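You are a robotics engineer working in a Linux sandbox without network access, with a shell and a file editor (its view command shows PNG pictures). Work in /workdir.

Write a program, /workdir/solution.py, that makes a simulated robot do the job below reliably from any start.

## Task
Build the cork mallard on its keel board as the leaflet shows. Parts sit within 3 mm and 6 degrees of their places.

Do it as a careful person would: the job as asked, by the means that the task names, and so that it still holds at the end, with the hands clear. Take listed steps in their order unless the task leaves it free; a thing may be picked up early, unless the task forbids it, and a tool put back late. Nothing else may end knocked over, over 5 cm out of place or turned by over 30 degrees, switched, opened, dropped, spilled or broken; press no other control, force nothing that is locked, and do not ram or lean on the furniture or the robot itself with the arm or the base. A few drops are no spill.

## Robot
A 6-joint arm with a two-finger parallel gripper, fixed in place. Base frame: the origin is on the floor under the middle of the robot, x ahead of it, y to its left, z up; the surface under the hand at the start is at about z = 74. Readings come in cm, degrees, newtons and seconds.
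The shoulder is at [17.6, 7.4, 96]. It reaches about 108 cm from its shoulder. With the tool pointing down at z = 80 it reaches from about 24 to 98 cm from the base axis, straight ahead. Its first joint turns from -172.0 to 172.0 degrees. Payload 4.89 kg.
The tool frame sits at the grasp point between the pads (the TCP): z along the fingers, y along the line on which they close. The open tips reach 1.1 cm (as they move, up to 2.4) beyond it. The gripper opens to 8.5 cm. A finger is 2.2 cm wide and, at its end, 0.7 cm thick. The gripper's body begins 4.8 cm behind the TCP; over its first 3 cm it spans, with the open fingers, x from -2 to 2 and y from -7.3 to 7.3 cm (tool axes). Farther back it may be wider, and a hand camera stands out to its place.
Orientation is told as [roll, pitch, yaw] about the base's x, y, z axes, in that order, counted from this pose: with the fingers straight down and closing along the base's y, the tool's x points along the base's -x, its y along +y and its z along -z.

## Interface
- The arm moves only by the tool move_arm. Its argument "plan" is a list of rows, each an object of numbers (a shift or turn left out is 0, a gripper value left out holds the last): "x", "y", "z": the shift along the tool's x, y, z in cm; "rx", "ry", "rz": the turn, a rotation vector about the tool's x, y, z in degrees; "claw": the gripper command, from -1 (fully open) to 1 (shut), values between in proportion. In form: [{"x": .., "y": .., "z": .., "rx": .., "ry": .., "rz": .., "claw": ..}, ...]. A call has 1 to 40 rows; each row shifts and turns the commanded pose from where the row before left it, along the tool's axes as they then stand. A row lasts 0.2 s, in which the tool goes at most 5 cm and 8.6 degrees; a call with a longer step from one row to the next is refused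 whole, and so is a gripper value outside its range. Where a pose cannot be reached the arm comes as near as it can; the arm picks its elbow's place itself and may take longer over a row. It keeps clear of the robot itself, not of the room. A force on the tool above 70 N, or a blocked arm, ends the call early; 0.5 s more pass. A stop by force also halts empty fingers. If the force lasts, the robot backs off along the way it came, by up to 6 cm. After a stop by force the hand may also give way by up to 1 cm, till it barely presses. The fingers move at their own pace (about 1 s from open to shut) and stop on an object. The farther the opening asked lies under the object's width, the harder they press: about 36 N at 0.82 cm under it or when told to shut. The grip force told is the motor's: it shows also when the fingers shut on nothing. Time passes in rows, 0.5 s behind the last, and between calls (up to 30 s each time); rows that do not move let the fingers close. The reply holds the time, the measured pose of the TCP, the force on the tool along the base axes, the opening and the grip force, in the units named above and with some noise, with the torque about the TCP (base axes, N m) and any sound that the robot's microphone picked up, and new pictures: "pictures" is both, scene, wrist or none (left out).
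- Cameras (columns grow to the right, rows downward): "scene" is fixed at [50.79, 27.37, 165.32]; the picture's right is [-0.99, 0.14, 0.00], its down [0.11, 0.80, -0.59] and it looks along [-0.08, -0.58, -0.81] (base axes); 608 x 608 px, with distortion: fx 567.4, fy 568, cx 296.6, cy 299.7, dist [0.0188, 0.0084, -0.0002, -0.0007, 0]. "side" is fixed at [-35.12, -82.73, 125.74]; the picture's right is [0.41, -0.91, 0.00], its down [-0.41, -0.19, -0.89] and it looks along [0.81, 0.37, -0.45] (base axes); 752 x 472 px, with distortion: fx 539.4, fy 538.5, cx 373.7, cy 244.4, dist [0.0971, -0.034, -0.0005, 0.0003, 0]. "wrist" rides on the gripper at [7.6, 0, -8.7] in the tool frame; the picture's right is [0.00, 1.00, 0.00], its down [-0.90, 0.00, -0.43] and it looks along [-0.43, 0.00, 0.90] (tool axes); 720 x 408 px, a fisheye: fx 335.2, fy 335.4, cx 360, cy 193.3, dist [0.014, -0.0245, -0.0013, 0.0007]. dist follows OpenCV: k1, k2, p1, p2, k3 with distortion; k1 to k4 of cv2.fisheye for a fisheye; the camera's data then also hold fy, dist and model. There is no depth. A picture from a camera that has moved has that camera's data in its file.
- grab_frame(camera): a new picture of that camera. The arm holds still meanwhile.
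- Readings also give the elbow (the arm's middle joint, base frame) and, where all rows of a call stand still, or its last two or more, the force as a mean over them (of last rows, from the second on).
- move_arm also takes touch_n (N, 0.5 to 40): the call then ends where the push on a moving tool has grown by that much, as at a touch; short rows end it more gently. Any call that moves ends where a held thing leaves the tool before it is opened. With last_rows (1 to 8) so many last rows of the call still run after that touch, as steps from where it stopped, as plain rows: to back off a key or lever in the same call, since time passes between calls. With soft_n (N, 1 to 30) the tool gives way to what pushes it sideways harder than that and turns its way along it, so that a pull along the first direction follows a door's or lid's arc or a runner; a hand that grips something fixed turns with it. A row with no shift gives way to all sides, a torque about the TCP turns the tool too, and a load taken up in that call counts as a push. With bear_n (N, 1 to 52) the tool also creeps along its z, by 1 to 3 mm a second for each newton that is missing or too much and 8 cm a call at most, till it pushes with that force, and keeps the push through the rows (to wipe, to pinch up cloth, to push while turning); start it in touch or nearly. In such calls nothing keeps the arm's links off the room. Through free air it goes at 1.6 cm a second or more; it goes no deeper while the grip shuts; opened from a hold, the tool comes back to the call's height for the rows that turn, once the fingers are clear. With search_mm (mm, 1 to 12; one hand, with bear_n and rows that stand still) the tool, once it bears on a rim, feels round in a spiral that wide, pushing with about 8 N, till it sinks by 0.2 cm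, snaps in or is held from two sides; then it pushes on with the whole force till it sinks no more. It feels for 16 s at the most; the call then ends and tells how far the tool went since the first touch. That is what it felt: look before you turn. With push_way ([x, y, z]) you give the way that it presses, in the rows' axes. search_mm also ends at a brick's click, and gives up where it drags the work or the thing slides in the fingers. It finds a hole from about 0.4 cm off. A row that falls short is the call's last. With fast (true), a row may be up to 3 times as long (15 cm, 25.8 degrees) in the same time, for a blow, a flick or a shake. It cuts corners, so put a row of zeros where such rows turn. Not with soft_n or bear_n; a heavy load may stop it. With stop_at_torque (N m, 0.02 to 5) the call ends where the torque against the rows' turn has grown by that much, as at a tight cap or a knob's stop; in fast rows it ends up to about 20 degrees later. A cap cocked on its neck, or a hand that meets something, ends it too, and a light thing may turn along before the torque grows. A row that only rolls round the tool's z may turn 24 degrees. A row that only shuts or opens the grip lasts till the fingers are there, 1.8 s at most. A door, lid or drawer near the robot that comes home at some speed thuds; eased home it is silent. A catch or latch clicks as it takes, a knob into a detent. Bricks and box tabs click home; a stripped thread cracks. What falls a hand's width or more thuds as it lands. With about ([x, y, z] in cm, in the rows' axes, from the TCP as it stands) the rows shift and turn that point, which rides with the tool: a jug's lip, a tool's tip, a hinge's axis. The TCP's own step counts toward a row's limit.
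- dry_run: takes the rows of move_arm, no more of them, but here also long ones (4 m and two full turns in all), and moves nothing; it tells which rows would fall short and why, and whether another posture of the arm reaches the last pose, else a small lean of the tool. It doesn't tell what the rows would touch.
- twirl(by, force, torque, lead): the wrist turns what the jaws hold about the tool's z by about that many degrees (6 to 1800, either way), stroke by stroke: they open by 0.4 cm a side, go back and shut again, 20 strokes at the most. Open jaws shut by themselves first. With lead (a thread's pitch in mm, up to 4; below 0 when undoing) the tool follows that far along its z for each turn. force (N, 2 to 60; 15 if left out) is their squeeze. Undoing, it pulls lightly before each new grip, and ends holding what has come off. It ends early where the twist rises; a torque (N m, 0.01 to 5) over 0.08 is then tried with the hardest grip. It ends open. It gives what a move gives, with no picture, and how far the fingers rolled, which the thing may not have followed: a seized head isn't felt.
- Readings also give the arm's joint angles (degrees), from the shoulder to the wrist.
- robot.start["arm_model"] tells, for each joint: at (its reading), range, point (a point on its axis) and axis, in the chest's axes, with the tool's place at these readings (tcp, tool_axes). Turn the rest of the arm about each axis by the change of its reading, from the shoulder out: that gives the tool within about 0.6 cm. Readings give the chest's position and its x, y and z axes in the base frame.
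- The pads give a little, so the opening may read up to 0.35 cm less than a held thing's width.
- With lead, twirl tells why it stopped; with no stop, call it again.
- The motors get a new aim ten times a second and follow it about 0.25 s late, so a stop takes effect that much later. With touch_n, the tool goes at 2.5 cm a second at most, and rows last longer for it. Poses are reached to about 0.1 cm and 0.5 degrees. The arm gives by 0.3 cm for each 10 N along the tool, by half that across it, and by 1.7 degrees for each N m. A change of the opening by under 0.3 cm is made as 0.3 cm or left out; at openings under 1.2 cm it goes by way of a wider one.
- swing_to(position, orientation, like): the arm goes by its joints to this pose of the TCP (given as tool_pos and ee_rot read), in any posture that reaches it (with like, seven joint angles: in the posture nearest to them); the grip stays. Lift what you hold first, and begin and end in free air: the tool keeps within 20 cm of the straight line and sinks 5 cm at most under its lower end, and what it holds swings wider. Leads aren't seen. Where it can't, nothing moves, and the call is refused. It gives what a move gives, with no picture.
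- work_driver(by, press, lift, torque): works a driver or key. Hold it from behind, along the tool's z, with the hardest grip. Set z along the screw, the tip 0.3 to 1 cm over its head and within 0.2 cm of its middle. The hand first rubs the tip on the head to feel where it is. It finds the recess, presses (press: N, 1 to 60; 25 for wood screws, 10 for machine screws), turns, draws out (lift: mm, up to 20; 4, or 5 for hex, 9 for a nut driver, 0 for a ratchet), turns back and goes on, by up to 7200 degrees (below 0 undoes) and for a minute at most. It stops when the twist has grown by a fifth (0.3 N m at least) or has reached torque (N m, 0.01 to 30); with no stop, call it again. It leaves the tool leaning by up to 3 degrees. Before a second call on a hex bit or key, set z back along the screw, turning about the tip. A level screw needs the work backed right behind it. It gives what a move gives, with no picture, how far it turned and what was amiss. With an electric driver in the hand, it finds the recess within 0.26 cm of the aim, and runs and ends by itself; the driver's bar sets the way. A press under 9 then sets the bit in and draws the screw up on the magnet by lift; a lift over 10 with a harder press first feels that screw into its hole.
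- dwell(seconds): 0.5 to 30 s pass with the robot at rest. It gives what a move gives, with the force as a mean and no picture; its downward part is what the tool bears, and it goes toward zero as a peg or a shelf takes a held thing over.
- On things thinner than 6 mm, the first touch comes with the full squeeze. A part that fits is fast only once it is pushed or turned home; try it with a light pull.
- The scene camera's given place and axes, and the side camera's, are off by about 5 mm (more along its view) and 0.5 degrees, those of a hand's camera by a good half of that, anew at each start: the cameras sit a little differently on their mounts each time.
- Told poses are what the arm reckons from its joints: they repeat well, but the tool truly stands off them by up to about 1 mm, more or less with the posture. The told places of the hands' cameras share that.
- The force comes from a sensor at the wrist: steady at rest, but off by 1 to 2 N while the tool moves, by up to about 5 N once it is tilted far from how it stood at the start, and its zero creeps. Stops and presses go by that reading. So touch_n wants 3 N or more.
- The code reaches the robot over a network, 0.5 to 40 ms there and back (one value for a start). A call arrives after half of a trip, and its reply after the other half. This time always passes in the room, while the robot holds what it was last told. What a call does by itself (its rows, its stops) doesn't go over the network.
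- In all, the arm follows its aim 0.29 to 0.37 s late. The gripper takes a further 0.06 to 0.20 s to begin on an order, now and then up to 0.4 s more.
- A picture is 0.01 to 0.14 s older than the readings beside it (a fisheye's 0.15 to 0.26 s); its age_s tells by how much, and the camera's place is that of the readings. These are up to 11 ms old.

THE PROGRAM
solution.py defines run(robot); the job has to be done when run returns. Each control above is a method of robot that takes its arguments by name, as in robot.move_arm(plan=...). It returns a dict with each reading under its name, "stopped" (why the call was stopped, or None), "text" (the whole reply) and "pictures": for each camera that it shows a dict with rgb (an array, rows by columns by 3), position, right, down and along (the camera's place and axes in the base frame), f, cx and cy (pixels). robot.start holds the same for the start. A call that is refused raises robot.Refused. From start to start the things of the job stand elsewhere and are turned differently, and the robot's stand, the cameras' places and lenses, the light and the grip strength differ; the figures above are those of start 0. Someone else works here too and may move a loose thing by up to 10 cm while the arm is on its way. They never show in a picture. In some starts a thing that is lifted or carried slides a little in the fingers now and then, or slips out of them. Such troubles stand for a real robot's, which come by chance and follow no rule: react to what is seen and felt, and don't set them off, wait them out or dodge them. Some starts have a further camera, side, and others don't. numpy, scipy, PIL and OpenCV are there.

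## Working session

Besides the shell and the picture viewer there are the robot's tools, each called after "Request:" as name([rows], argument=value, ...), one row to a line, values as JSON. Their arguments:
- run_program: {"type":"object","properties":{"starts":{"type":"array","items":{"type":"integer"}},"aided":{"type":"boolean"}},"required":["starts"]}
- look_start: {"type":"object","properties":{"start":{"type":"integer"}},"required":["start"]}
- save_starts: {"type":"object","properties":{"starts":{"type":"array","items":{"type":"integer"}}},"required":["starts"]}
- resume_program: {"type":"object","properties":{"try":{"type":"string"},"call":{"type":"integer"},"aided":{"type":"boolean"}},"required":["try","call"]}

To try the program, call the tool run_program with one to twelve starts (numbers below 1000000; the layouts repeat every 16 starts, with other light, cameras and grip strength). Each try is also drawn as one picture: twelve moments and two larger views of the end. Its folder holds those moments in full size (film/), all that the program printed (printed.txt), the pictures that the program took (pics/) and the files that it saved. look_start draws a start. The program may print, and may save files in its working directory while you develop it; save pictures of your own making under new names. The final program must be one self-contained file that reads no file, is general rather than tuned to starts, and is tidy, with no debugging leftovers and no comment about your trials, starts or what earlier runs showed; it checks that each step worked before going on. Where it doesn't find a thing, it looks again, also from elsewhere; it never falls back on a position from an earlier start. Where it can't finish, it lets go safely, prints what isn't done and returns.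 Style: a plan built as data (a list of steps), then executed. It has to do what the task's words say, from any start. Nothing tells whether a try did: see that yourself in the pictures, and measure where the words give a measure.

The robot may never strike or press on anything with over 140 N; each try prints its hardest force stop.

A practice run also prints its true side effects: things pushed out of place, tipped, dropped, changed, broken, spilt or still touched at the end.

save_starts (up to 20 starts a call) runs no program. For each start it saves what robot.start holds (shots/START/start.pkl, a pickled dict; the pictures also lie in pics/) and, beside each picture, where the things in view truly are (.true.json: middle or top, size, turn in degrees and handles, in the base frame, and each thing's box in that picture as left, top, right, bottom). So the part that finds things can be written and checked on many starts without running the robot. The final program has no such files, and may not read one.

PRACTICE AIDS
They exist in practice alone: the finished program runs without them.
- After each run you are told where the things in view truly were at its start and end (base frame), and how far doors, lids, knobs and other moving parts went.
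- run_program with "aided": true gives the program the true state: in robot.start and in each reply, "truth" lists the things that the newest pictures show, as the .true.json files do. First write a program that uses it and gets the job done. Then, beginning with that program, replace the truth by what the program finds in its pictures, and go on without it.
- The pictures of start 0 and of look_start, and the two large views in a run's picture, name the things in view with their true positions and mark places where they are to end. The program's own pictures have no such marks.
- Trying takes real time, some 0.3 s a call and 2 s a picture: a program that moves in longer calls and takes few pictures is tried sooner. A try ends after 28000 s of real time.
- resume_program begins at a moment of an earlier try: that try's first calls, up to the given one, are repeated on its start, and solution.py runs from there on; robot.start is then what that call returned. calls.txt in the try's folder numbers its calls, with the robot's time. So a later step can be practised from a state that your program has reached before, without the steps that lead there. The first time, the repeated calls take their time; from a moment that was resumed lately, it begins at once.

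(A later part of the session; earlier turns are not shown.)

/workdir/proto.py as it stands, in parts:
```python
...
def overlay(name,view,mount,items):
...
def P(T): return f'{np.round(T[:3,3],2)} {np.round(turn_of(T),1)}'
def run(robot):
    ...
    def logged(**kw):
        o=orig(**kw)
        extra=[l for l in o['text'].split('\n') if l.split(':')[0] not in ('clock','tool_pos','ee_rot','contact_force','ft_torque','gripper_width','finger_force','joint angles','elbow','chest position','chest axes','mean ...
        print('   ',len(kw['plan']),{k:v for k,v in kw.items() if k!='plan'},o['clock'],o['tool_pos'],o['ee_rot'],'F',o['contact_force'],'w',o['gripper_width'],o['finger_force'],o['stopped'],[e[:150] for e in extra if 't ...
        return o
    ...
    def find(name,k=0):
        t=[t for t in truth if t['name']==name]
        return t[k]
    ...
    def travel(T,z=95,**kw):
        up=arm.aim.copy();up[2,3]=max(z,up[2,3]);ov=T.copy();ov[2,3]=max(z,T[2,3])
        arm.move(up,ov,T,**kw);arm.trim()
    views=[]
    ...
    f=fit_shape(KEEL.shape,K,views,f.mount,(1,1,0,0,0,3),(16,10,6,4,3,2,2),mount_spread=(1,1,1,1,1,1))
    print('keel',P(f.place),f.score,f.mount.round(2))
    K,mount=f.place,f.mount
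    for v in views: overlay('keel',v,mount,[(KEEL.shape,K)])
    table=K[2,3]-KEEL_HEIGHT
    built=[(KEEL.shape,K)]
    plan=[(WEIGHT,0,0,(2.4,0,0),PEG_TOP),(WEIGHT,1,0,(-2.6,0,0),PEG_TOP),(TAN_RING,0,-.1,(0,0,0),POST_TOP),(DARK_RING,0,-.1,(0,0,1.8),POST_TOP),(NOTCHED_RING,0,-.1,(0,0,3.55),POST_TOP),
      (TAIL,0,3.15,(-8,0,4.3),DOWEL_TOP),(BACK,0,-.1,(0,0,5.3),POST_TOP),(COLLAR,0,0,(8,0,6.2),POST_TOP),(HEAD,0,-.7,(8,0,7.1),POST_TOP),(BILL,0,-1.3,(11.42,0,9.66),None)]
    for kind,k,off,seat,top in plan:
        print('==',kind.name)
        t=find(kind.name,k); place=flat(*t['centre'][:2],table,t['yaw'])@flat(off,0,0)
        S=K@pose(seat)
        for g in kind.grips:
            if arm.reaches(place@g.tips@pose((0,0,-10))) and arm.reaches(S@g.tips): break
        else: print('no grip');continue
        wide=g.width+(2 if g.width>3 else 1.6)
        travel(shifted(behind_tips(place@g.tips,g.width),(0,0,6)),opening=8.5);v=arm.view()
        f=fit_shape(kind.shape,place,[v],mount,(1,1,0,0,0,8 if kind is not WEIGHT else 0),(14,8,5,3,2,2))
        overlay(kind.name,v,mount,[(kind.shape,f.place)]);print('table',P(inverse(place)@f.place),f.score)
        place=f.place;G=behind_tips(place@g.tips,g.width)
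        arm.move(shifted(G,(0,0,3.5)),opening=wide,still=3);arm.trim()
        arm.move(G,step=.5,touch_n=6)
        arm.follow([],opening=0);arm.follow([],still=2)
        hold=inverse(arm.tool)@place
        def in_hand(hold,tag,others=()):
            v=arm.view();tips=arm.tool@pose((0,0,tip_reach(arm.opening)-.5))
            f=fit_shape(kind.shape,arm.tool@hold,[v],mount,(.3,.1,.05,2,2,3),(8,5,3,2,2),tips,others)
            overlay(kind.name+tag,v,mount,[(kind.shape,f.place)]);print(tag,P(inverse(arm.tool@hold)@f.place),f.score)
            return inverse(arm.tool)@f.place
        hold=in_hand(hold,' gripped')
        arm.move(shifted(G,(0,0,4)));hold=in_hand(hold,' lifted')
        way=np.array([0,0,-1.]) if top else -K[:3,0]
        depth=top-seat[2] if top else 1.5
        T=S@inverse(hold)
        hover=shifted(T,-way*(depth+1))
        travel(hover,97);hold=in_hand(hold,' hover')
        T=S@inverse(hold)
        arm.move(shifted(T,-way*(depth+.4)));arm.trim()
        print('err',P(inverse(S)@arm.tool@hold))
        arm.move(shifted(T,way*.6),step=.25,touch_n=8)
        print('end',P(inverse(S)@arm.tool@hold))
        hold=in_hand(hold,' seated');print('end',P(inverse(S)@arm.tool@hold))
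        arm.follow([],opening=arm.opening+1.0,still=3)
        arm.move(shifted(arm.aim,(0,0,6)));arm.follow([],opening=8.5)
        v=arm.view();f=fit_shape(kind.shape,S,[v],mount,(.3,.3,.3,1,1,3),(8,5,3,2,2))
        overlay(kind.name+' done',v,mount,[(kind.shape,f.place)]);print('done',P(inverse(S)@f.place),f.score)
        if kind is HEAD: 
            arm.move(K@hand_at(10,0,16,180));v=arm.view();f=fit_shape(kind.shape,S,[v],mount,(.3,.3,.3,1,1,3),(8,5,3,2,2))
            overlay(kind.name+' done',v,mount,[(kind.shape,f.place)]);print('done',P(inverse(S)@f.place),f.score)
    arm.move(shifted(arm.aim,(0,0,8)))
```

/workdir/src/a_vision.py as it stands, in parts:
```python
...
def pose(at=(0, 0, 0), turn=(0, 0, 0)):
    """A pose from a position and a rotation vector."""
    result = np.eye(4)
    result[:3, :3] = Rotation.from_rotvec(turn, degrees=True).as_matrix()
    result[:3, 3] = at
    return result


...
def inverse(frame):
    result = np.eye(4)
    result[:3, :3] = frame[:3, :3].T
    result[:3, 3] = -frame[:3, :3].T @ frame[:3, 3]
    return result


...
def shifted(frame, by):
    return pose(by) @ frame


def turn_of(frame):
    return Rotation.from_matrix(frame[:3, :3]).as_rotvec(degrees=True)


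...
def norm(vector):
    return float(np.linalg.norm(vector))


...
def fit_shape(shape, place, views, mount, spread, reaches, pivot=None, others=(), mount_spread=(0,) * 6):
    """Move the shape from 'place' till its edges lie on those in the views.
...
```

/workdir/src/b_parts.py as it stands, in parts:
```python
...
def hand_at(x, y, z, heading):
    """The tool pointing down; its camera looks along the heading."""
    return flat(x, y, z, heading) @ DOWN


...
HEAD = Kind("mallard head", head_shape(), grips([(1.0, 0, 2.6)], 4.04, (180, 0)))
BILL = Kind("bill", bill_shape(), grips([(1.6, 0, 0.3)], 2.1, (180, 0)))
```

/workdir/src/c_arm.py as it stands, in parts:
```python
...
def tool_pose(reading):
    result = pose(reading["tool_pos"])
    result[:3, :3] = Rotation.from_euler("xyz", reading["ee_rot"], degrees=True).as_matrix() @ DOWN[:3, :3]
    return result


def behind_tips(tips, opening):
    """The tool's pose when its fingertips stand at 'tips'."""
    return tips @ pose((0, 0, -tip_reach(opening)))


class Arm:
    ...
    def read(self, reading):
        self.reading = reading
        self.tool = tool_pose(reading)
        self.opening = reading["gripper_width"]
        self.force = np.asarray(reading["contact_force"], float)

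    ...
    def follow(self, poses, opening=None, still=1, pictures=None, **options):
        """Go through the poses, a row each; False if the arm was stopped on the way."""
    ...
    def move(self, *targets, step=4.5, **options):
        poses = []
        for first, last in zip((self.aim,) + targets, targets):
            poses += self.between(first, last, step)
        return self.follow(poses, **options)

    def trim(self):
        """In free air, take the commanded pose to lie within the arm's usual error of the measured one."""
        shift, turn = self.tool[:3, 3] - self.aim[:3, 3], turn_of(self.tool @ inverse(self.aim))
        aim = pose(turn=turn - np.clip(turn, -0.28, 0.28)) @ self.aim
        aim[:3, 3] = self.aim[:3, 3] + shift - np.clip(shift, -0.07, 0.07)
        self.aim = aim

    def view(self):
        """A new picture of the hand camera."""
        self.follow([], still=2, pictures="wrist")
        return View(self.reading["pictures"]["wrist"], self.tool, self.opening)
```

View /workdir/v/a.png

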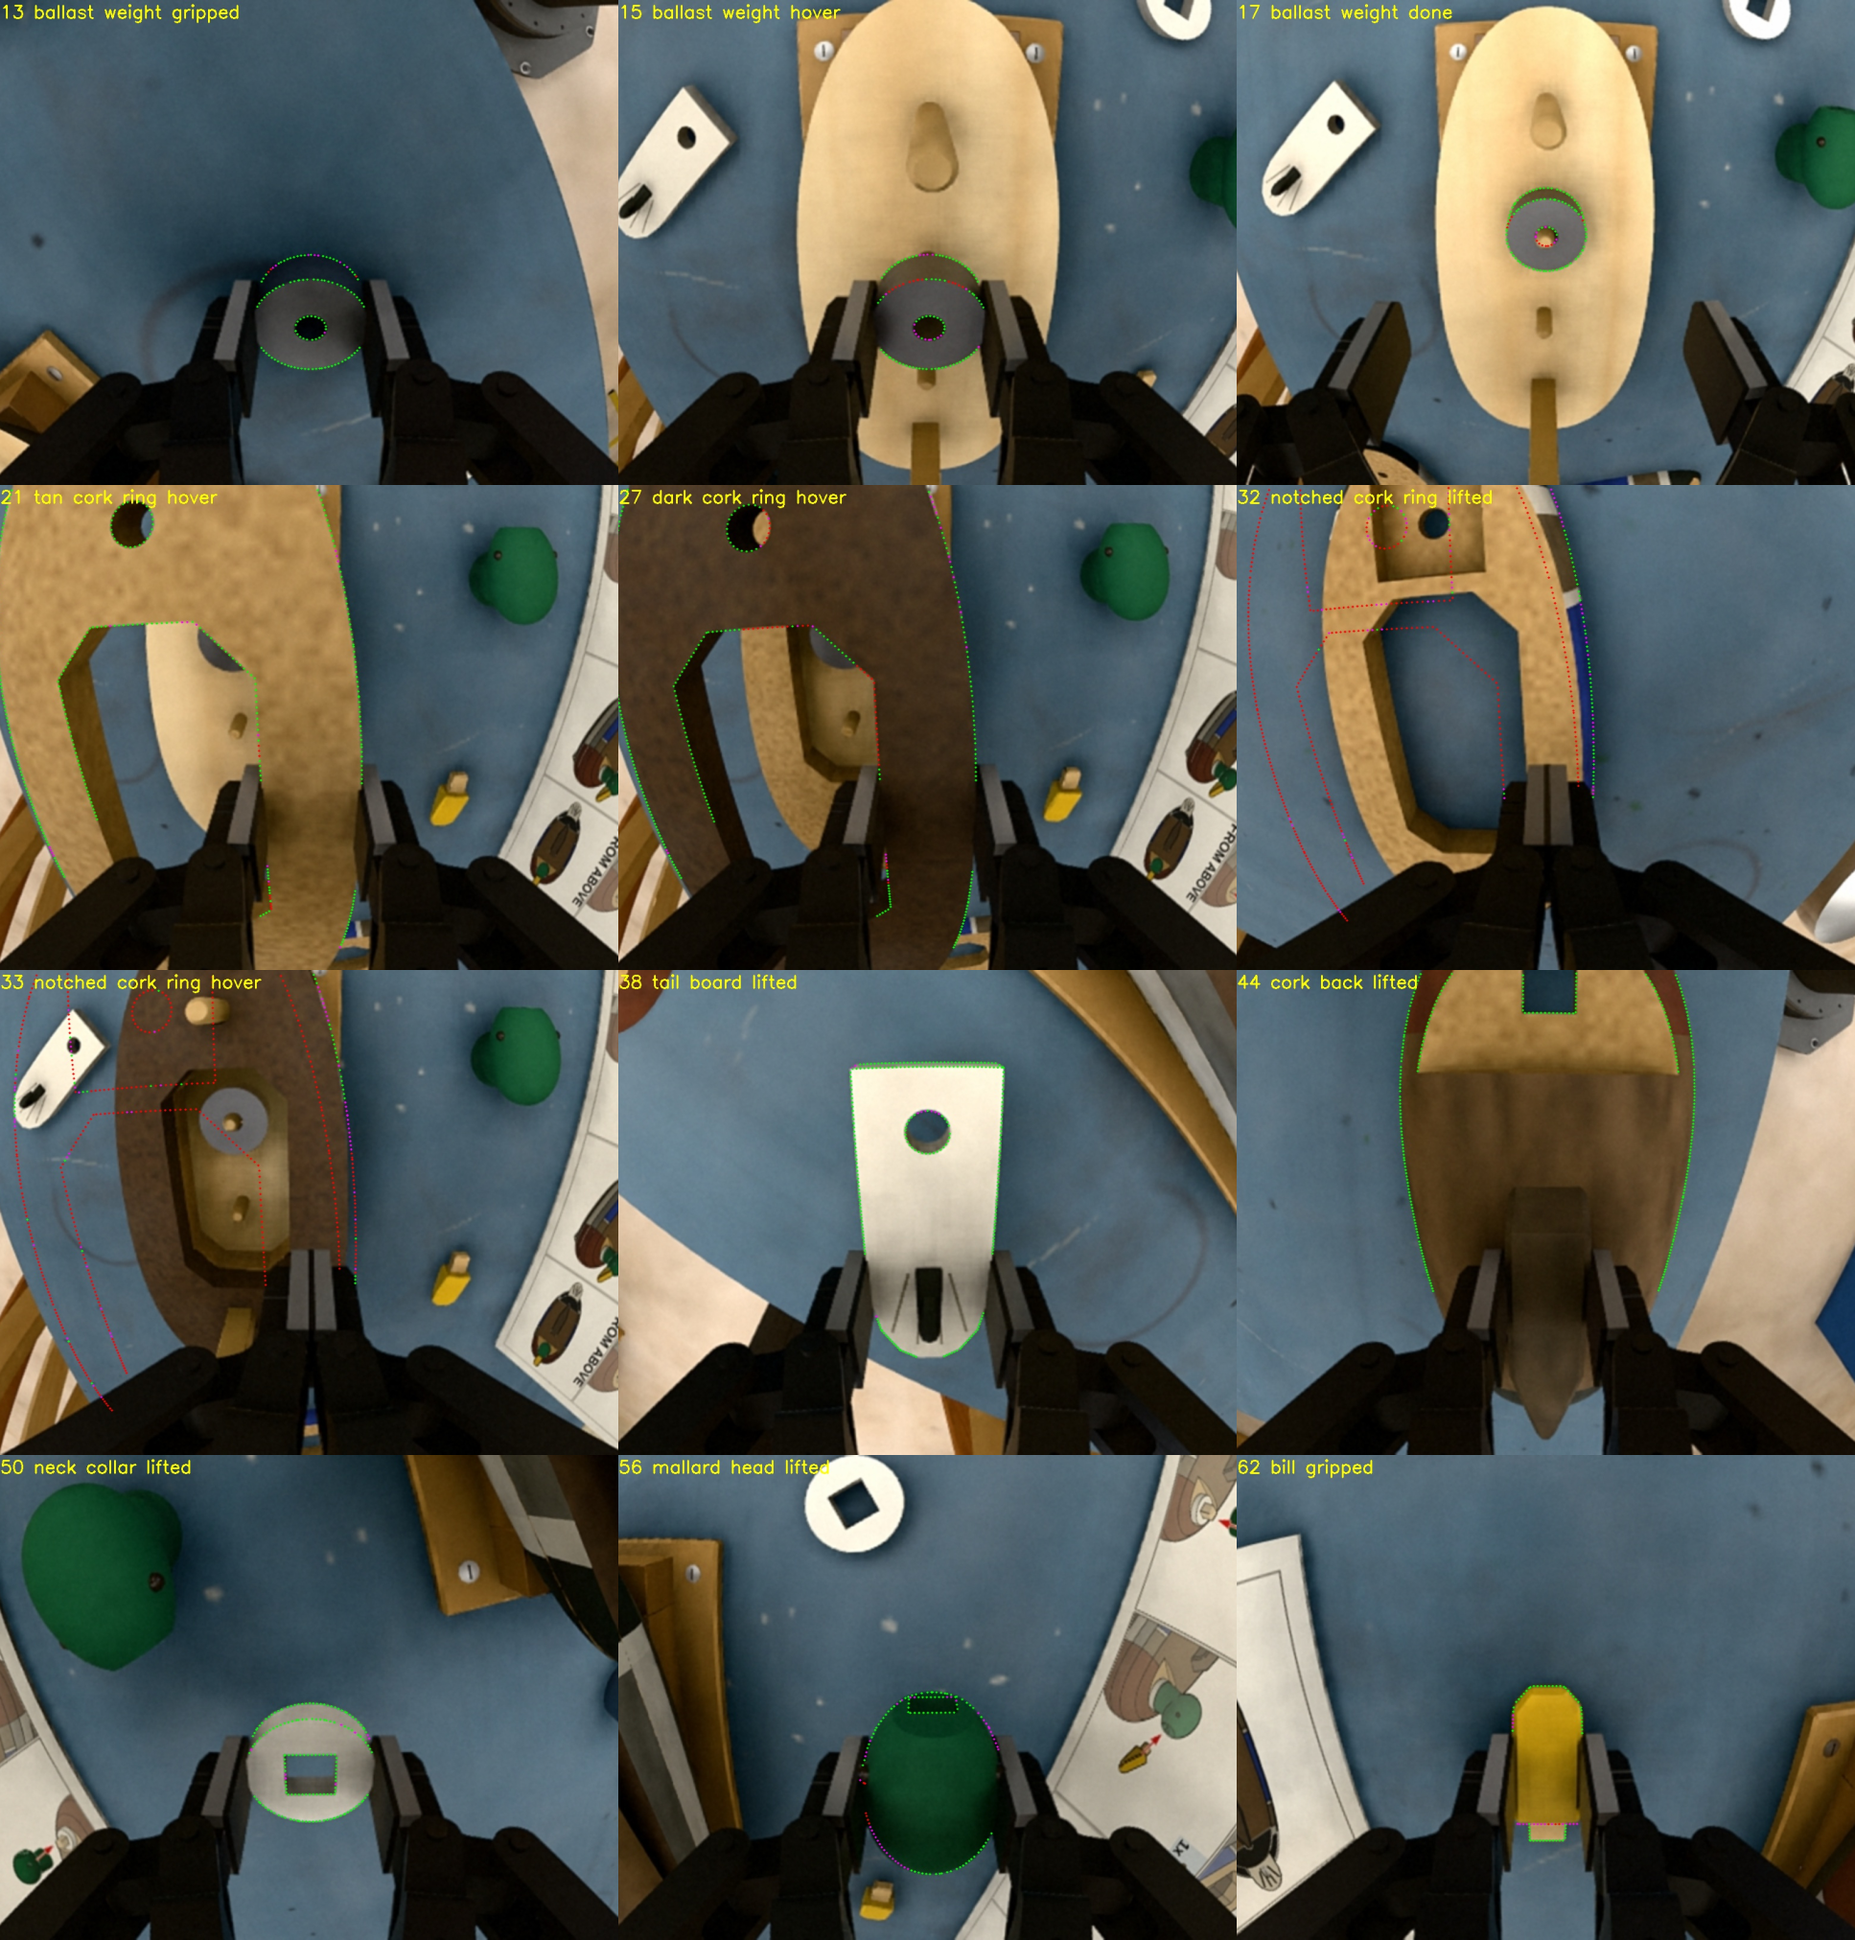

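```bash
cd /workdir && python - <<'EOF'
s=open('proto.py').read()
s=s.replace("""'chest axes','mean force')]""","""'chest axes','mean force') and 'joints allow' not in l]""")
s=s.replace("""print('   ',len(kw['plan'])""","""print('   ','d',np.round(np.array(o['tool_pos'])-arm.aim[:3,3],2),np.round(turn_of(tool_pose(o)@inverse(arm.aim)),1),len(kw['plan'])""")
s=s.replace(";arm.trim()","")
s=s.replace("""    for kind,k,off,seat,top in plan:
        print('==',kind.name)
        t=find(kind.name,k); place""","""    truth=[*truth,*[]]
    todo=[(*p,find(p[0].name,p[1]),0) for p in plan]
    def again():
        arm.follow([],opening=8.5);travel(shifted(G,(0,0,12)),90);arm.view()
        c=[u for u in arm.reading['truth'] if u['name']==kind.name and u['centre'][2]<78]
        c.sort(key=lambda u:norm(np.subtract(u['centre'],t['centre'])))
        print('LOST',c[:1])
        if c and c[0]['tilt']<5 and n<4: todo.insert(0,(kind,k,off,seat,top,c[0],n+1))
    while todo:
        kind,k,off,seat,top,t,n=todo.pop(0)
        print('==',kind.name)
        place""")
s=s.replace("        place=f.place;G=behind_tips(place@g.tips,g.width)\n","        place=f.place;G=behind_tips(place@g.tips,g.width)\n        if f.score<.5: again();continue\n")
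s=s.replace("        arm.move(shifted(G,(0,0,4)));hold=in_hand(hold,' lifted')\n","")
s=s.replace("        travel(hover,97);hold=","        travel(hover,78.25+8.55+1.5+g.tips[2,3]+2.4,step=3)\n        if arm.opening<1: again();continue\n        hold=")
s=s.replace("arm.move(shifted(T,way*.6),step=.25,touch_n=8)","arm.move(shifted(T,way*.6),step=.25,touch_n=8)\n        if kind in (HEAD,BILL):\n            print('end',P(inverse(S)@arm.tool@hold))\n            for _ in range(3): arm.move(shifted(arm.aim,way*.2),still=2);print('push',P(inverse(S)@arm.tool@hold),arm.reading['mean force'])\n            arm.move(shifted(arm.aim,-way*.6),still=2)")
s=s.replace("        if kind is HEAD: \n","        if kind is HEAD: \n            arm.move(K@hand_at(14,0,14,180)@pose(turn=(0,-25,0)));v0=arm.view()\n")
s=s.replace("arm.move(K@hand_at(10,0,16,180));v=arm.view();f=fit_shape(kind.shape,S,[v],mount,(.3,.3,.3,1,1,3),(8,5,3,2,2))","arm.move(K@hand_at(10,0,17,180));v=arm.view();f=fit_shape(kind.shape,S,[v,v0],mount,(.3,.3,.3,1,1,3),(8,5,3,2,2));overlay('head',v0,mount,[(kind.shape,f.place)])")
s=s.replace("arm.move(K@hand_at(14,0,14,180)@pose(turn=(0,-25,0)))","arm.move(K@hand_at(16,0,16,180)@pose(turn=(0,-25,0)))")
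open('proto.py','w').write(s)
EOF
cat src/a_vision.py src/b_parts.py src/c_arm.py proto.py > solution.py && python -c "import solution"
```

```text
(no output)
```

Request:
run_program(starts=[1,2,3], aided=true)

```text
start 1: the program crashed; ended at 0 s after 0 calls; force stops 0; side effects: none; picture: runs/007_start1/film.png
truly, at the start (base frame, cm): ballast weight middle [81.6, -41.9, 74.7], turned 101.0 degrees; ballast weight middle [72.5, -44.8, 74.7], turned 148.0 degrees; tan cork ring middle [27.1, -61.5, 74.9], turned -135.0 degrees; dark cork ring middle [81.8, -27.4, 74.9], turned -137.0 degrees; notched cork ring middle [38.3, -78.0, 74.9], turned -148.0 degrees; tail board middle [44.2, -41.0, 75.5], turned 120.0 degrees; cork back middle [71.1, -13.3, 75.8], turned 17.0 degrees; neck collar middle [61.2, -28.1, 74.4], turned 136.0 degrees; mallard head middle [63.4, -61.9, 76.9], turned 66.0 degrees; bill middle [68.3, -55.3, 74.9], turned -78.0 degrees
truly, at the end (base frame, cm): ballast weight middle [81.6, -41.9, 74.7], turned 101.0 degrees; ballast weight middle [72.5, -44.8, 74.7], turned 148.0 degrees; tan cork ring middle [27.1, -61.5, 74.9], turned -135.0 degrees; dark cork ring middle [81.8, -27.4, 74.9], turned -137.0 degrees; notched cork ring middle [38.3, -78.0, 74.9], turned -148.0 degrees; tail board middle [44.2, -41.0, 75.5], turned 120.0 degrees; cork back middle [71.1, -13.3, 75.8], turned 17.0 degrees; neck collar middle [61.2, -28.1, 74.4], turned 136.0 degrees; mallard head middle [63.4, -61.9, 76.9], turned 66.0 degrees; bill middle [68.3, -55.3, 74.9], turned -78.0 degrees
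81.7114763769524 13.4005 10.002870999999999 24.202263999999996 (31.72731239154806, np.float64(-12.180484117009923), np.float64(-12.18046611900583))
Traceback (most recent call last):
  File "solution.py", line 615, in run
    t=find('keel board'); K=flat(*t['centre'][:2],78.25,t['yaw'])@flat(-.15,0,0)
  File "solution.py", line 614, in find
    return t[k]
           ~^^^
IndexError: list index out of range

start 2: the program ran to its end; ended at 357 s after 175 calls; force stops 0; side effects: none; picture: runs/007_start2/film.png
truly, at the start (base frame, cm): ballast weight middle [43.7, -63.4, 74.7], turned -137.0 degrees; ballast weight middle [39.5, -56.5, 74.7], turned 44.0 degrees; tan cork ring middle [21.2, -64.6, 74.9], turned -132.0 degrees; dark cork ring middle [86.0, -34.6, 74.9], turned 122.0 degrees; notched cork ring middle [30.7, -77.7, 74.9], turned -133.0 degrees; tail board middle [44.0, -42.4, 75.5], turned -19.0 degrees; cork back middle [68.7, -18.2, 75.8], turned -128.0 degrees; neck collar middle [65.7, -56.3, 74.4], turned 130.0 degrees; mallard head middle [51.2, -68.2, 76.9], turned 171.0 degrees; bill middle [74.8, -48.5, 74.9], turned 97.0 degrees; keel board middle [56.6, -48.1, 80.9], turned -135.0 degrees
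truly, at the end (base frame, cm): ballast weight middle [55.0, -49.5, 78.9], turned -135.0 degrees; ballast weight middle [58.5, -46.1, 78.9], turned -135.0 degrees; tan cork ring middle [56.6, -48.0, 79.1], turned -135.0 degrees; dark cork ring middle [56.6, -48.1, 80.8], turned -135.0 degrees; notched cork ring middle [56.6, -48.1, 82.6], turned -135.0 degrees; tail board middle [64.6, -40.1, 83.9], turned -135.0 degrees; cork back middle [56.6, -48.1, 85.2], turned -135.0 degrees; neck collar middle [65.7, -56.3, 74.4], turned 130.0 degrees; mallard head middle [50.6, -54.3, 87.9], turned -135.0 degrees; bill middle [47.4, -57.3, 88.0], turned -135.0 degrees; keel board middle [56.6, -48.0, 80.9], turned -135.0 degrees; leaflet middle [75.1, -74.4, 87.3], turned -133.0 degrees
.3] w 2.07 26.7 None []
 hover [ 0.05 -0.05 -0.  ] [-0.5  0.2 -0.3] 0.7758578367978639
    d [ 0.08 -0.02  0.08] [0. 0. 0.] 2 {} 340.6 [46.19, -58.52, 90.79] [-0.2, 0.5, 45.1] F [-1.4, 0.1, 1.0] w 2.07 26.8 None []
err [1.86 0.07 0.08] [-0. -0.  0.]
    d [-0.37 -0.51  0.04] [-0.1  0.3  0. ] 11 {'touch_n': 8} 343.1 [47.52, -57.24, 90.75] [-0.1, 0.8, 45.1] F [-1.1, 0.4, 0.3] w 2.07 26.6 stopped in row 10: the force on the tool changed by as much as was asked; the commanded pose now lies on the row's line, as far along as the tool got ["stopped in row 10: the force on the tool changed by as much as was asked; the commanded pose now lies on the row's line, as far along as the tool got"]
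end [0.03 0.09 0.03] [-0.1 -0.3  0. ]
    d [-0.13 -0.1   0.04] [ 0.  -0.1 -0.1] 3 {} 344.5 [47.53, -57.2, 90.79] [-0.2, 0.7, 45.0] F [-3.6, -1.9, 0.7] w 2.07 26.4 None []
push [-0.01  0.08  0.07] [-0.  -0.2 -0.1] [-3.17, -1.66, 0.23]
    d [-0.26 -0.19  0.07] [-0.1 -0.1 -0.1] 3 {} 345.8 [47.54, -57.15, 90.82] [-0.2, 0.8, 45.0] F [-4.2, -3.6, 0.4] w 2.07 27.2 None []
push [-0.04  0.05  0.1 ] [-0.  -0.3 -0.1] [-4.24, -3.61, 0.39]
    d [-0.39 -0.26  0.18] [-0.3  0.  -0.2] 3 {} 347.1 [47.56, -57.08, 90.93] [-0.3, 1.0, 44.9] F [-7.5, -6.3, 1.9] w 2.07 26.2 None []
push [-0.1   0.02  0.2 ] [ 0.1 -0.5 -0.2] [-7.47, -6.25, 1.58]
    d [-0.1   0.   -0.03] [ 0.3 -0.4 -0.1] 3 {} 348.4 [47.42, -57.24, 90.72] [-0.2, 0.3, 45.0] F [-0.1, 0.0, 1.0] w 2.07 26.9 None []
end [0.08 0.03 0.01] [-0.   0.2 -0.1]
    d [-0.1   0.   -0.03] [ 0.3 -0.4 -0.1] 2 {'pictures': 'wrist'} 349.5 [47.42, -57.24, 90.72] [-0.2, 0.3, 45.0] F [0.0, 0.1, 0.9] w 2.07 27.1 None []
 seated [-0.    0.07 -0.07] [ 0.2 -1.8  0. ] 0.6283465937036199
end [ 0.08  0.1  -0.06] [ 0.1 -1.6 -0. ]
    d [-0.1   0.   -0.03] [ 0.3 -0.4 -0.1] 3 {} 351.2 [47.42, -57.24, 90.72] [-0.2, 0.3, 45.0] F [-0.1, 0.1, 1.2] w 3.08 0.0 None []
    d [-0.08 -0.01  0.09] [ 0.3 -0.4 -0.1] 3 {} 352.5 [47.44, -57.25, 96.84] [-0.2, 0.3, 45.0] F [-1.1, 0.2, 0.4] w 3.08 0.0 None []
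    d [-0.08 -0.01  0.07] [ 0.3 -0.4 -0.1] 1 {} 354.2 [47.44, -57.25, 96.82] [-0.2, 0.3, 45.0] F [-1.0, 0.1, 0.6] w 8.51 0.0 None []
    d [-0.08 -0.01  0.07] [ 0.3 -0.4 -0.1] 2 {'pictures': 'wrist'} 355.3 [47.44, -57.25, 96.82] [-0.2, 0.3, 45.0] F [-1.1, 0.4, 0.4] w 8.51 0.1 None []
done [ 0.17  0.13 -0.41] [-0.1  0.1 -0.6] 0.41727763184149796
    d [-0.15 -0.09  0.01] [ 0.3 -0.4 -0.1] 3 {} 356.6 [47.37, -57.33, 104.76] [-0.2, 0.3, 45.0] F [-0.6, 0.8, 0.4] w 8.51 0.0 None []

start 3: the program ran to its end; ended at 332 s after 166 calls; force stops 0; side effects: none; picture: runs/007_start3/film.png
truly, at the start (base frame, cm): ballast weight middle [43.7, -47.0, 74.7], turned -104.0 degrees; ballast weight middle [68.7, -51.8, 74.7], turned 109.0 degrees; tan cork ring middle [25.9, -59.8, 74.9], turned -126.0 degrees; dark cork ring middle [84.6, -24.8, 74.9], turned -127.0 degrees; notched cork ring middle [38.3, -68.7, 74.9], turned -136.0 degrees; tail board middle [46.3, -31.5, 75.5], turned 38.0 degrees; cork back middle [74.8, -12.2, 75.8], turned -137.0 degrees; neck collar middle [75.2, -46.5, 74.4], turned 107.0 degrees; mallard head middle [55.7, -67.9, 76.9], turned -7.0 degrees; bill middle [89.7, -37.7, 74.9], turned -9.0 degrees; keel board middle [60.1, -44.5, 80.9], turned -135.0 degrees
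truly, at the end (base frame, cm): ballast weight middle [58.5, -46.1, 78.9], turned -135.0 degrees; ballast weight middle [62.1, -42.6, 78.9], turned -135.0 degrees; tan cork ring middle [60.1, -44.5, 79.1], turned -135.0 degrees; dark cork ring middle [60.1, -44.5, 80.8], turned -135.0 degrees; notched cork ring middle [60.1, -44.5, 82.5], turned -135.0 degrees; tail board middle [68.1, -36.6, 83.9], turned -135.0 degrees; cork back middle [60.1, -44.6, 85.2], turned -135.0 degrees; neck collar middle [54.6, -50.1, 84.7], turned -134.0 degrees; mallard head middle [54.2, -50.6, 88.1], turned -135.0 degrees; bill middle [89.7, -37.7, 74.9], turned -9.0 degrees; keel board middle [60.1, -44.6, 80.9], turned -135.0 degrees; leaflet middle [89.7, -59.8, 87.3], turned -134.0 degrees
 F [-0.7, 0.2, 6.4] w 3.81 24.4 None []
end [ 0.06 -0.03 -0.13] [ 0.1 -0.2 -0.1]
    d [-0.05 -0.05  0.66] [-0.3  0.  -0.1] 3 {} 313.5 [53.93, -50.78, 89.98] [0.2, -1.2, 44.7] F [-0.4, 1.2, 11.2] w 3.81 24.4 None []
push [ 0.08  0.02 -0.14] [ 0.2 -0.2 -0.1] [-0.59, 1.24, 10.8]
    d [-0.02 -0.05  0.85] [-0.3  0.1 -0.1] 3 {} 314.8 [53.96, -50.78, 89.97] [0.2, -1.1, 44.7] F [-1.1, 0.1, 13.1] w 3.81 24.7 None []
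push [ 0.07  0.04 -0.15] [ 0.2 -0.3 -0.1] [-1.28, 0.29, 13.21]
    d [-0.02 -0.07  1.05] [-0.3  0.1 -0.1] 3 {} 316.1 [53.96, -50.8, 89.97] [0.2, -1.1, 44.7] F [-1.8, 0.4, 17.3] w 3.81 25.0 None []
push [ 0.08  0.05 -0.15] [ 0.2 -0.3 -0.1] [-1.92, 0.47, 17.11]
    d [ 0.   -0.06  0.47] [-0.4  0.2 -0.1] 3 {} 317.4 [53.98, -50.79, 89.99] [0.2, -1.0, 44.7] F [-1.0, -0.8, 7.7] w 3.81 24.6 None []
end [ 0.07  0.06 -0.14] [ 0.2 -0.4 -0.1]
    d [ 0.   -0.06  0.47] [-0.4  0.2 -0.1] 2 {'pictures': 'wrist'} 318.5 [53.98, -50.79, 89.99] [0.2, -1.0, 44.7] F [-0.8, -1.0, 7.6] w 3.81 24.4 None []
 seated [-0.04 -0.    0.01] [-0.2  0.2 -0.1] 0.7381491461839287
end [ 0.03  0.06 -0.12] [-0.  -0.2 -0.1]
    d [-0.01 -0.06  0.49] [-0.2  0.1 -0.1] 3 {} 320.9 [53.97, -50.79, 90.01] [0.3, -1.2, 44.7] F [0.7, -0.3, -1.0] w 4.83 0.0 None []
    d [ 0.02 -0.02  0.06] [-0.2  0.1 -0.1] 3 {} 322.2 [54.0, -50.75, 95.58] [0.3, -1.2, 44.7] F [0.6, -0.2, -0.9] w 4.83 0.0 None []
    d [ 0.02 -0.02  0.06] [-0.2  0.1 -0.1] 1 {} 323.7 [54.0, -50.75, 95.58] [0.3, -1.2, 44.7] F [0.5, -0.2, -1.0] w 8.5 0.1 None []
    d [ 0.02 -0.02  0.06] [-0.2  0.1 -0.1] 2 {'pictures': 'wrist'} 324.8 [54.0, -50.75, 95.58] [0.3, -1.2, 44.7] F [0.5, -0.2, -0.7] w 8.5 0.1 None []
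done [-0.08  0.08 -0.18] [ 0.   0.3 -0.7] 0.8394390772386002
    d [-0.03 -0.03  0.12] [ 0.1 -0.   0.2] 4 {} 326.3 [48.86, -55.68, 94.31] [0.1, -25.1, 45.0] F [-0.3, 0.4, -0.9] w 8.5 0.1 None []
    d [-0.01 -0.02  0.11] [ 0.1 -0.   0.2] 2 {'pictures': 'wrist'} 327.4 [48.88, -55.67, 94.3] [0.1, -25.1, 45.0] F [-0.3, 0.4, -1.0] w 8.5 0.0 None []
    d [ 0.01 -0.    0.16] [ 0.1 -0.1  0.2] 5 {} 329.1 [53.16, -51.42, 95.35] [0.0, -0.1, 45.0] F [-0.7, -0.2, -0.7] w 8.5 0.1 None []
    d [ 0.01 -0.01  0.16] [ 0.1 -0.1  0.2] 2 {'pictures': 'wrist'} 330.2 [53.16, -51.43, 95.35] [0.0, -0.1, 45.0] F [-0.5, -0.4, -0.6] w 8.5 0.1 None []
done [-0.08  0.07 -0.14] [-0.2  0.5 -0.4] 0.8206969795606488
== bill
no grip
    d [0.   0.03 0.08] [ 0.1 -0.1  0.2] 3 {} 331.6 [53.15, -51.39, 103.27] [0.0, -0.1, 45.0] F [0.2, -0.9, -1.5] w 8.5 0.0 None []
```

```bash
cd /workdir && for s in 2 3; do echo START $s; grep -v '^    d' runs/007_start$s/printed.txt | cut -c1-150 | grep -v -e seated -e '^err' ; grep -o 'stopped in row.*' runs/007_start$s/printed.txt | cut -d: -f2 | cut -c1-130 | sort | uniq -c; done; sed -n '/== neck/,/== mall/p' runs/007_start2/printed.txt | cut -c1-200 | head -12
```

```text
START 2
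81.6993351945768 13.405067999999998 9.996848000000002 24.203477000000003 (23.774484395134955, np.float64(-80.07106568520355), np.float64(-80.071065685
keel [ 56.72 -47.95  78.71] [  -0.    -0.  -135.1] 0.9533954510611464 [ 0.18 -0.12  0.16  0.02  0.06 -0.07]
keel [ 56.72 -47.95  78.21] [  -0.    -0.  -135.2] 0.9476483468799395 [ 0.16 -0.31  0.6   0.08  0.08 -0.01]
== ballast weight
table [0.02 0.01 0.  ] [0. 0. 0.] 0.9074219838061318
 gripped [-0.02 -0.03  0.08] [ 0.1 -0.4 -0.1] 0.922964828228074
 hover [-0.01 -0.    0.01] [-0.2 -0.1 -0.1] 0.7472108936507776
end [-0.06  0.02  0.04] [-0.  -0.2  0.1]
end [-0.05  0.01  0.01] [-0.3  0.  -0.2]
done [-0.02  0.03  0.02] [ 0.1 -0.2 -0.2] 0.8279157939086761
== ballast weight
table [ 0.   -0.08  0.  ] [ 0.  0. -0.] 0.8976393821698399
 gripped [ 0.01 -0.03  0.03] [-0.   0.   0.2] 0.860407814030332
 hover [0.02 0.03 0.03] [-0.3 -0.5  0. ] 0.6455472069873305
end [0.02 0.05 0.05] [ 0.2 -0.2 -0.1]
end [-0.01  0.05  0.05] [-0.1  0.2 -0.3]
done [ 0.03  0.03 -0.02] [-0.1 -0.3  0.1] 0.776315128091725
== tan cork ring
table [-0.02 -0.05  0.  ] [ 0.   0.  -0.4] 0.9416300325083128
 gripped [-0.05  0.07  0.05] [ 0.3 -0.1 -0.2] 0.9699710362320172
 hover [ 0.01  0.02 -0.04] [ 0.8 -0.1 -0.1] 0.9297778004209364
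end [-0.05  0.06  0.04] [-0.6 -0.1  0.2]
end [-0.08  0.1  -0.01] [ 0.1 -0.1 -0. ]
done [-0.06  0.08 -0.01] [ 0.1 -0.1  0. ] 0.9021023675965325
== dark cork ring
table [-0.14  0.02  0.  ] [ 0.   0.  -0.3] 0.9137320572929832
 gripped [-0.    0.05  0.01] [ 0.3  0.1 -0.2] 0.9028747721082898
 hover [-0.01  0.03  0.01] [-0.1 -0.2 -0. ] 0.822979115190847
end [-0.04  0.12 -0.05] [ 0.2 -0.1  0. ]
end [-0.02  0.12 -0.03] [ 0.2  0.  -0.1]
done [-0.03  0.12 -0.03] [ 0.  -0.1 -0. ] 0.6826382886230375
== notched cork ring
table [0.41 0.01 0.  ] [ 0.   0.  -0.2] 0.03946110373325211
LOST [{'name': 'notched cork ring', 'centre': [27.1, -73.8, 74.9], 'size': [25.1, 10.8, 1.7], 'yaw': -136.0, 'tilt': 0, 'foot_top_z': [74.0, 75.7]}]
== notched cork ring
table [-0.09 -0.01  0.  ] [ 0.   0.  -0.1] 0.8901130925854827
 gripped [-0.04  0.06  0.03] [ 0.4 -0.3 -0.2] 0.878282498980093
 hover [ 0.02 -0.01  0.03] [ 0.  -0.3  0.1] 0.8774766260554624
end [-0.01  0.09 -0.  ] [ 0.2 -0.2 -0. ]
end [-0.05  0.12  0.  ] [-0.  -0.5 -0. ]
done [-0.04  0.11 -0.12] [ 0.3 -0.2 -0.1] 0.8213550736362148
== tail board
table [-0.11 -0.03  0.  ] [0. 0. 0.] 0.8548910149008575
 gripped [ 0.04 -0.01  0.04] [ 0.3 -0.2 -0.3] 0.8175896905593483
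 hover [-0.03  0.03 -0.04] [-0.   0.1 -0. ] 0.9541960882428069
end [-0.02  0.08 -0.16] [ 0.   0.1 -0.2]
end [ 0.02  0.07 -0.08] [-0.4 -1.2 -0.3]
done [ 0.01  0.08 -0.16] [ 0.1  0.3 -0.3] 0.8446754399041692
== cork back
table [-0.15  0.04  0.  ] [0.  0.  0.2] 0.9369404707495579
 gripped [-0.01  0.1   0.04] [ 0.1  0.6 -0.2] 0.9695837196038268
 hover [-0.02 -0.01 -0.01] [-0.1 -0.   0. ] 0.9431448586935195
end [-0.03  0.02 -0.11] [ 0.1 -0.  -0.1]
end [-0.03  0.04 -0.14] [-0.3  0.6 -0.2]
done [-0.01 -0.01 -0.17] [-0.5  0.6 -0.2] 0.8011507581874321
== neck collar
no grip
== mallard head
table [ 0.02 -0.07  0.  ] [0.  0.  0.2] 0.8109807883079901
 gripped [ 0.03 -0.01  0.02] [ 0.6 -0.5 -0.4] 0.7039356044916201
 hover [ 0.08 -0.03  0.01] [-0.  -0.3  0.2] 0.7390889252521783
end [-0.04  0.04 -0.22] [ 0.1 -0.2  0.2]
push [-0.01  0.06 -0.23] [ 0.1 -0.2  0.2] [-2.39, 1.56, 10.46]
push [ 0.01  0.05 -0.27] [ 0.1 -0.2  0.2] [-3.28, 2.71, 14.08]
push [ 0.    0.02 -0.32] [-0.   0.2  0.2] [-3.49, 2.32, 18.33]
end [ 0.    0.01 -0.31] [0.1 0.  0.2]
end [-0.04  0.07 -0.25] [0.6 0.2 0.5]
done [-0.09  0.02 -0.3 ] [0.2 0.9 0.5] 0.803895154052185
done [-0.13  0.15 -0.24] [1.7 1.7 0.1] 0.8093221070524571
== bill
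table [ 0.03 -0.02  0.  ] [0.  0.  0.1] 0.8843211414335297
 gripped [-0.04 -0.02  0.01] [-0.1  0.3 -0.2] 0.7166833524887171
 hover [ 0.05 -0.05 -0.  ] [-0.5  0.2 -0.3] 0.7758578367978639
end [0.03 0.09 0.03] [-0.1 -0.3  0. ]
push [-0.01  0.08  0.07] [-0.  -0.2 -0.1] [-3.17, -1.66, 0.23]
push [-0.04  0.05  0.1 ] [-0.  -0.3 -0.1] [-4.24, -3.61, 0.39]
push [-0.1   0.02  0.2 ] [ 0.1 -0.5 -0.2] [-7.47, -6.25, 1.58]
end [0.08 0.03 0.01] [-0.   0.2 -0.1]
end [ 0.08  0.1  -0.06] [ 0.1 -1.6 -0. ]
done [ 0.17  0.13 -0.41] [-0.1  0.1 -0.6] 0.41727763184149796
      9  the force on the tool changed by as much as was asked; the commanded pose now lies on the row's line, as far along as the tool go
START 3
81.69705359911555 13.384161 10.001411000000003 24.206824000000005 (40.124099544567265, np.float64(-43.69314002337457), np.float64(-43.693183611236925)
keel [ 60.24 -44.37  78.14] [  -0.    -0.  -135.2] 0.9548914442801862 [-0.23 -0.06  0.07 -0.2  -0.07  0.3 ]
keel [ 60.24 -44.37  78.19] [  -0.    -0.  -135.2] 0.9525141537508255 [-0.21 -0.    0.02 -0.12 -0.11  0.27]
== ballast weight
table [-0.02 -0.07  0.  ] [ 0.  0. -0.] 0.9067955558944156
 gripped [-0.02 -0.04  0.06] [-0.  -0.1  0.2] 0.8962307911946659
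 hover [ 0.02 -0.   -0.01] [-0.1  0.  -0.2] 0.7518716898864539
end [ 0.01 -0.04  0.  ] [ 0.  -0.1 -0. ]
end [ 0.02 -0.04 -0.02] [ 0.  -0.3  0. ]
done [ 0.02 -0.03 -0.05] [ 0.2 -0.3 -0.3] 0.8046250465045761
== ballast weight
table [0.03 0.05 0.  ] [0. 0. 0.] 0.8884362444396305
 gripped [-0.01  0.02  0.06] [-0.2 -0.2 -0.3] 0.8970275674647324
 hover [-0.03 -0.04  0.01] [-0.2 -0.  -0.4] 0.6619083030842493
end [ 0.06 -0.01  0.01] [-0.3 -0.  -0.2]
end [0.07 0.02 0.01] [-0.2 -0.3  0.1]
done [ 0.07  0.02 -0.03] [-0.1 -0.3 -0.4] 0.8058433445764283
== tan cork ring
table [-0.06 -0.09  0.  ] [ 0.   0.  -0.3] 0.9410327695408958
 gripped [-0.03  0.06  0.05] [ 0.1  0.  -0.3] 0.9556813729704388
 hover [-0.01 -0.02 -0.06] [ 0.7 -0.  -0.2] 0.870461696346491
end [-0.03 -0.06 -0.01] [-0.2 -0.1 -0.1]
end [-0.02 -0.04 -0.02] [-0.2 -0.1 -0.2]
done [-0.04 -0.06 -0.03] [-0.1 -0.  -0.1] 0.8853806785342736
== dark cork ring
table [-0.06 -0.05  0.  ] [ 0.   0.  -0.1] 0.9347826977994868
 gripped [-0.    0.02  0.  ] [ 0.2  0.2 -0.3] 0.9262200305047038
 hover [ 0.03 -0.03 -0.02] [-0.3 -0.2  0.2] 0.7926624020842695
end [-0.01  0.01 -0.08] [ 0.  -0.1  0.1]
end [-0.05 -0.04 -0.08] [-0.2 -0.  -0.1]
done [-0.06  0.01 -0.05] [-0.1 -0.  -0.2] 0.6587566767488362
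== notched cork ring
table [-0.13 -0.03  0.  ] [ 0.  0. -0.] 0.8643447543546947
 gripped [0.02 0.09 0.03] [ 0.3 -0.4 -0.1] 0.8765741290134943
 hover [-0.03  0.04  0.01] [-0.  -0.1 -0.1] 0.852547540725041
end [-0.03  0.   -0.05] [ 0.1 -0.3 -0.1]
end [-0.03  0.03 -0.04] [ 0.2 -0.4 -0.3]
done [-0.03 -0.   -0.1 ] [ 0.4 -0.  -0.4] 0.8234328922452148
== tail board
table [-0.1   0.07  0.  ] [0.  0.  0.2] 0.856473427681268
 gripped [ 0.04 -0.01  0.06] [ 0.1 -0.3  0.2] 0.8252888351035066
 hover [ 0.02 -0.04 -0.02] [-0.5  0.  -0. ] 0.8620172150350934
end [ 0.04 -0.01 -0.09] [ 0.  -0.2 -0.3]
end [-0.01 -0.03 -0.13] [ 0.2 -0.1 -0.4]
done [-0.   -0.03 -0.17] [-0.1  0.3 -0.3] 0.8499084433935272
== cork back
table [-0.15 -0.    0.  ] [ 0.   0.  -0.2] 0.9256810917658204
 gripped [0.01 0.01 0.01] [ 0.1  0.7 -0.1] 0.9583758877600943
 hover [ 0.02  0.   -0.01] [ 0.  -0.1  0. ] 0.9565867545077563
end [-0.08  0.04  1.85] [-0.1 -0.2 -0.2]
end [0.2  0.02 2.08] [-0.4 -7.3 -0.1]
done [ 0.12 -0.   -0.21] [ 0.2  0.3 -0.3] 0.6683152517033558
== neck collar
table [-0.   -0.02  0.  ] [0. 0. 0.] 0.8806379134064036
 gripped [0.02 0.   0.  ] [ 0.1 -0.2 -0.6] 0.9505224305085714
 hover [-0.01 -0.01 -0.02] [ 0.1 -0.1 -0. ] 0.9402373527651813
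end [ 0.1   0.02 -0.18] [0.3 0.  0.1]
end [ 0.1   0.01 -0.17] [ 0.1 -0.7  0.5]
done [ 0.03  0.   -0.07] [-0.  -0.2  0.5] 0.6862669677340898
== mallard head
table [-0.03 -0.02  0.  ] [0.  0.  0.2] 0.8243530926555853
 gripped [ 0.06 -0.02  0.03] [ 0.3 -0.3 -0.4] 0.7204065790246095
 hover [ 0.12 -0.03 -0.01] [ 0.1 -0.8  0.3] 0.7003052736562261
end [ 0.06 -0.03 -0.13] [ 0.1 -0.2 -0.1]
push [ 0.08  0.02 -0.14] [ 0.2 -0.2 -0.1] [-0.59, 1.24, 10.8]
push [ 0.07  0.04 -0.15] [ 0.2 -0.3 -0.1] [-1.28, 0.29, 13.21]
push [ 0.08  0.05 -0.15] [ 0.2 -0.3 -0.1] [-1.92, 0.47, 17.11]
end [ 0.07  0.06 -0.14] [ 0.2 -0.4 -0.1]
end [ 0.03  0.06 -0.12] [-0.  -0.2 -0.1]
done [-0.08  0.08 -0.18] [ 0.   0.3 -0.7] 0.8394390772386002
done [-0.08  0.07 -0.14] [-0.2  0.5 -0.4] 0.8206969795606488
== bill
no grip
      9  the force on the tool changed by as much as was asked; the commanded pose now lies on the row's line, as far along as the tool go
== neck collar
no grip
== mallard head
```

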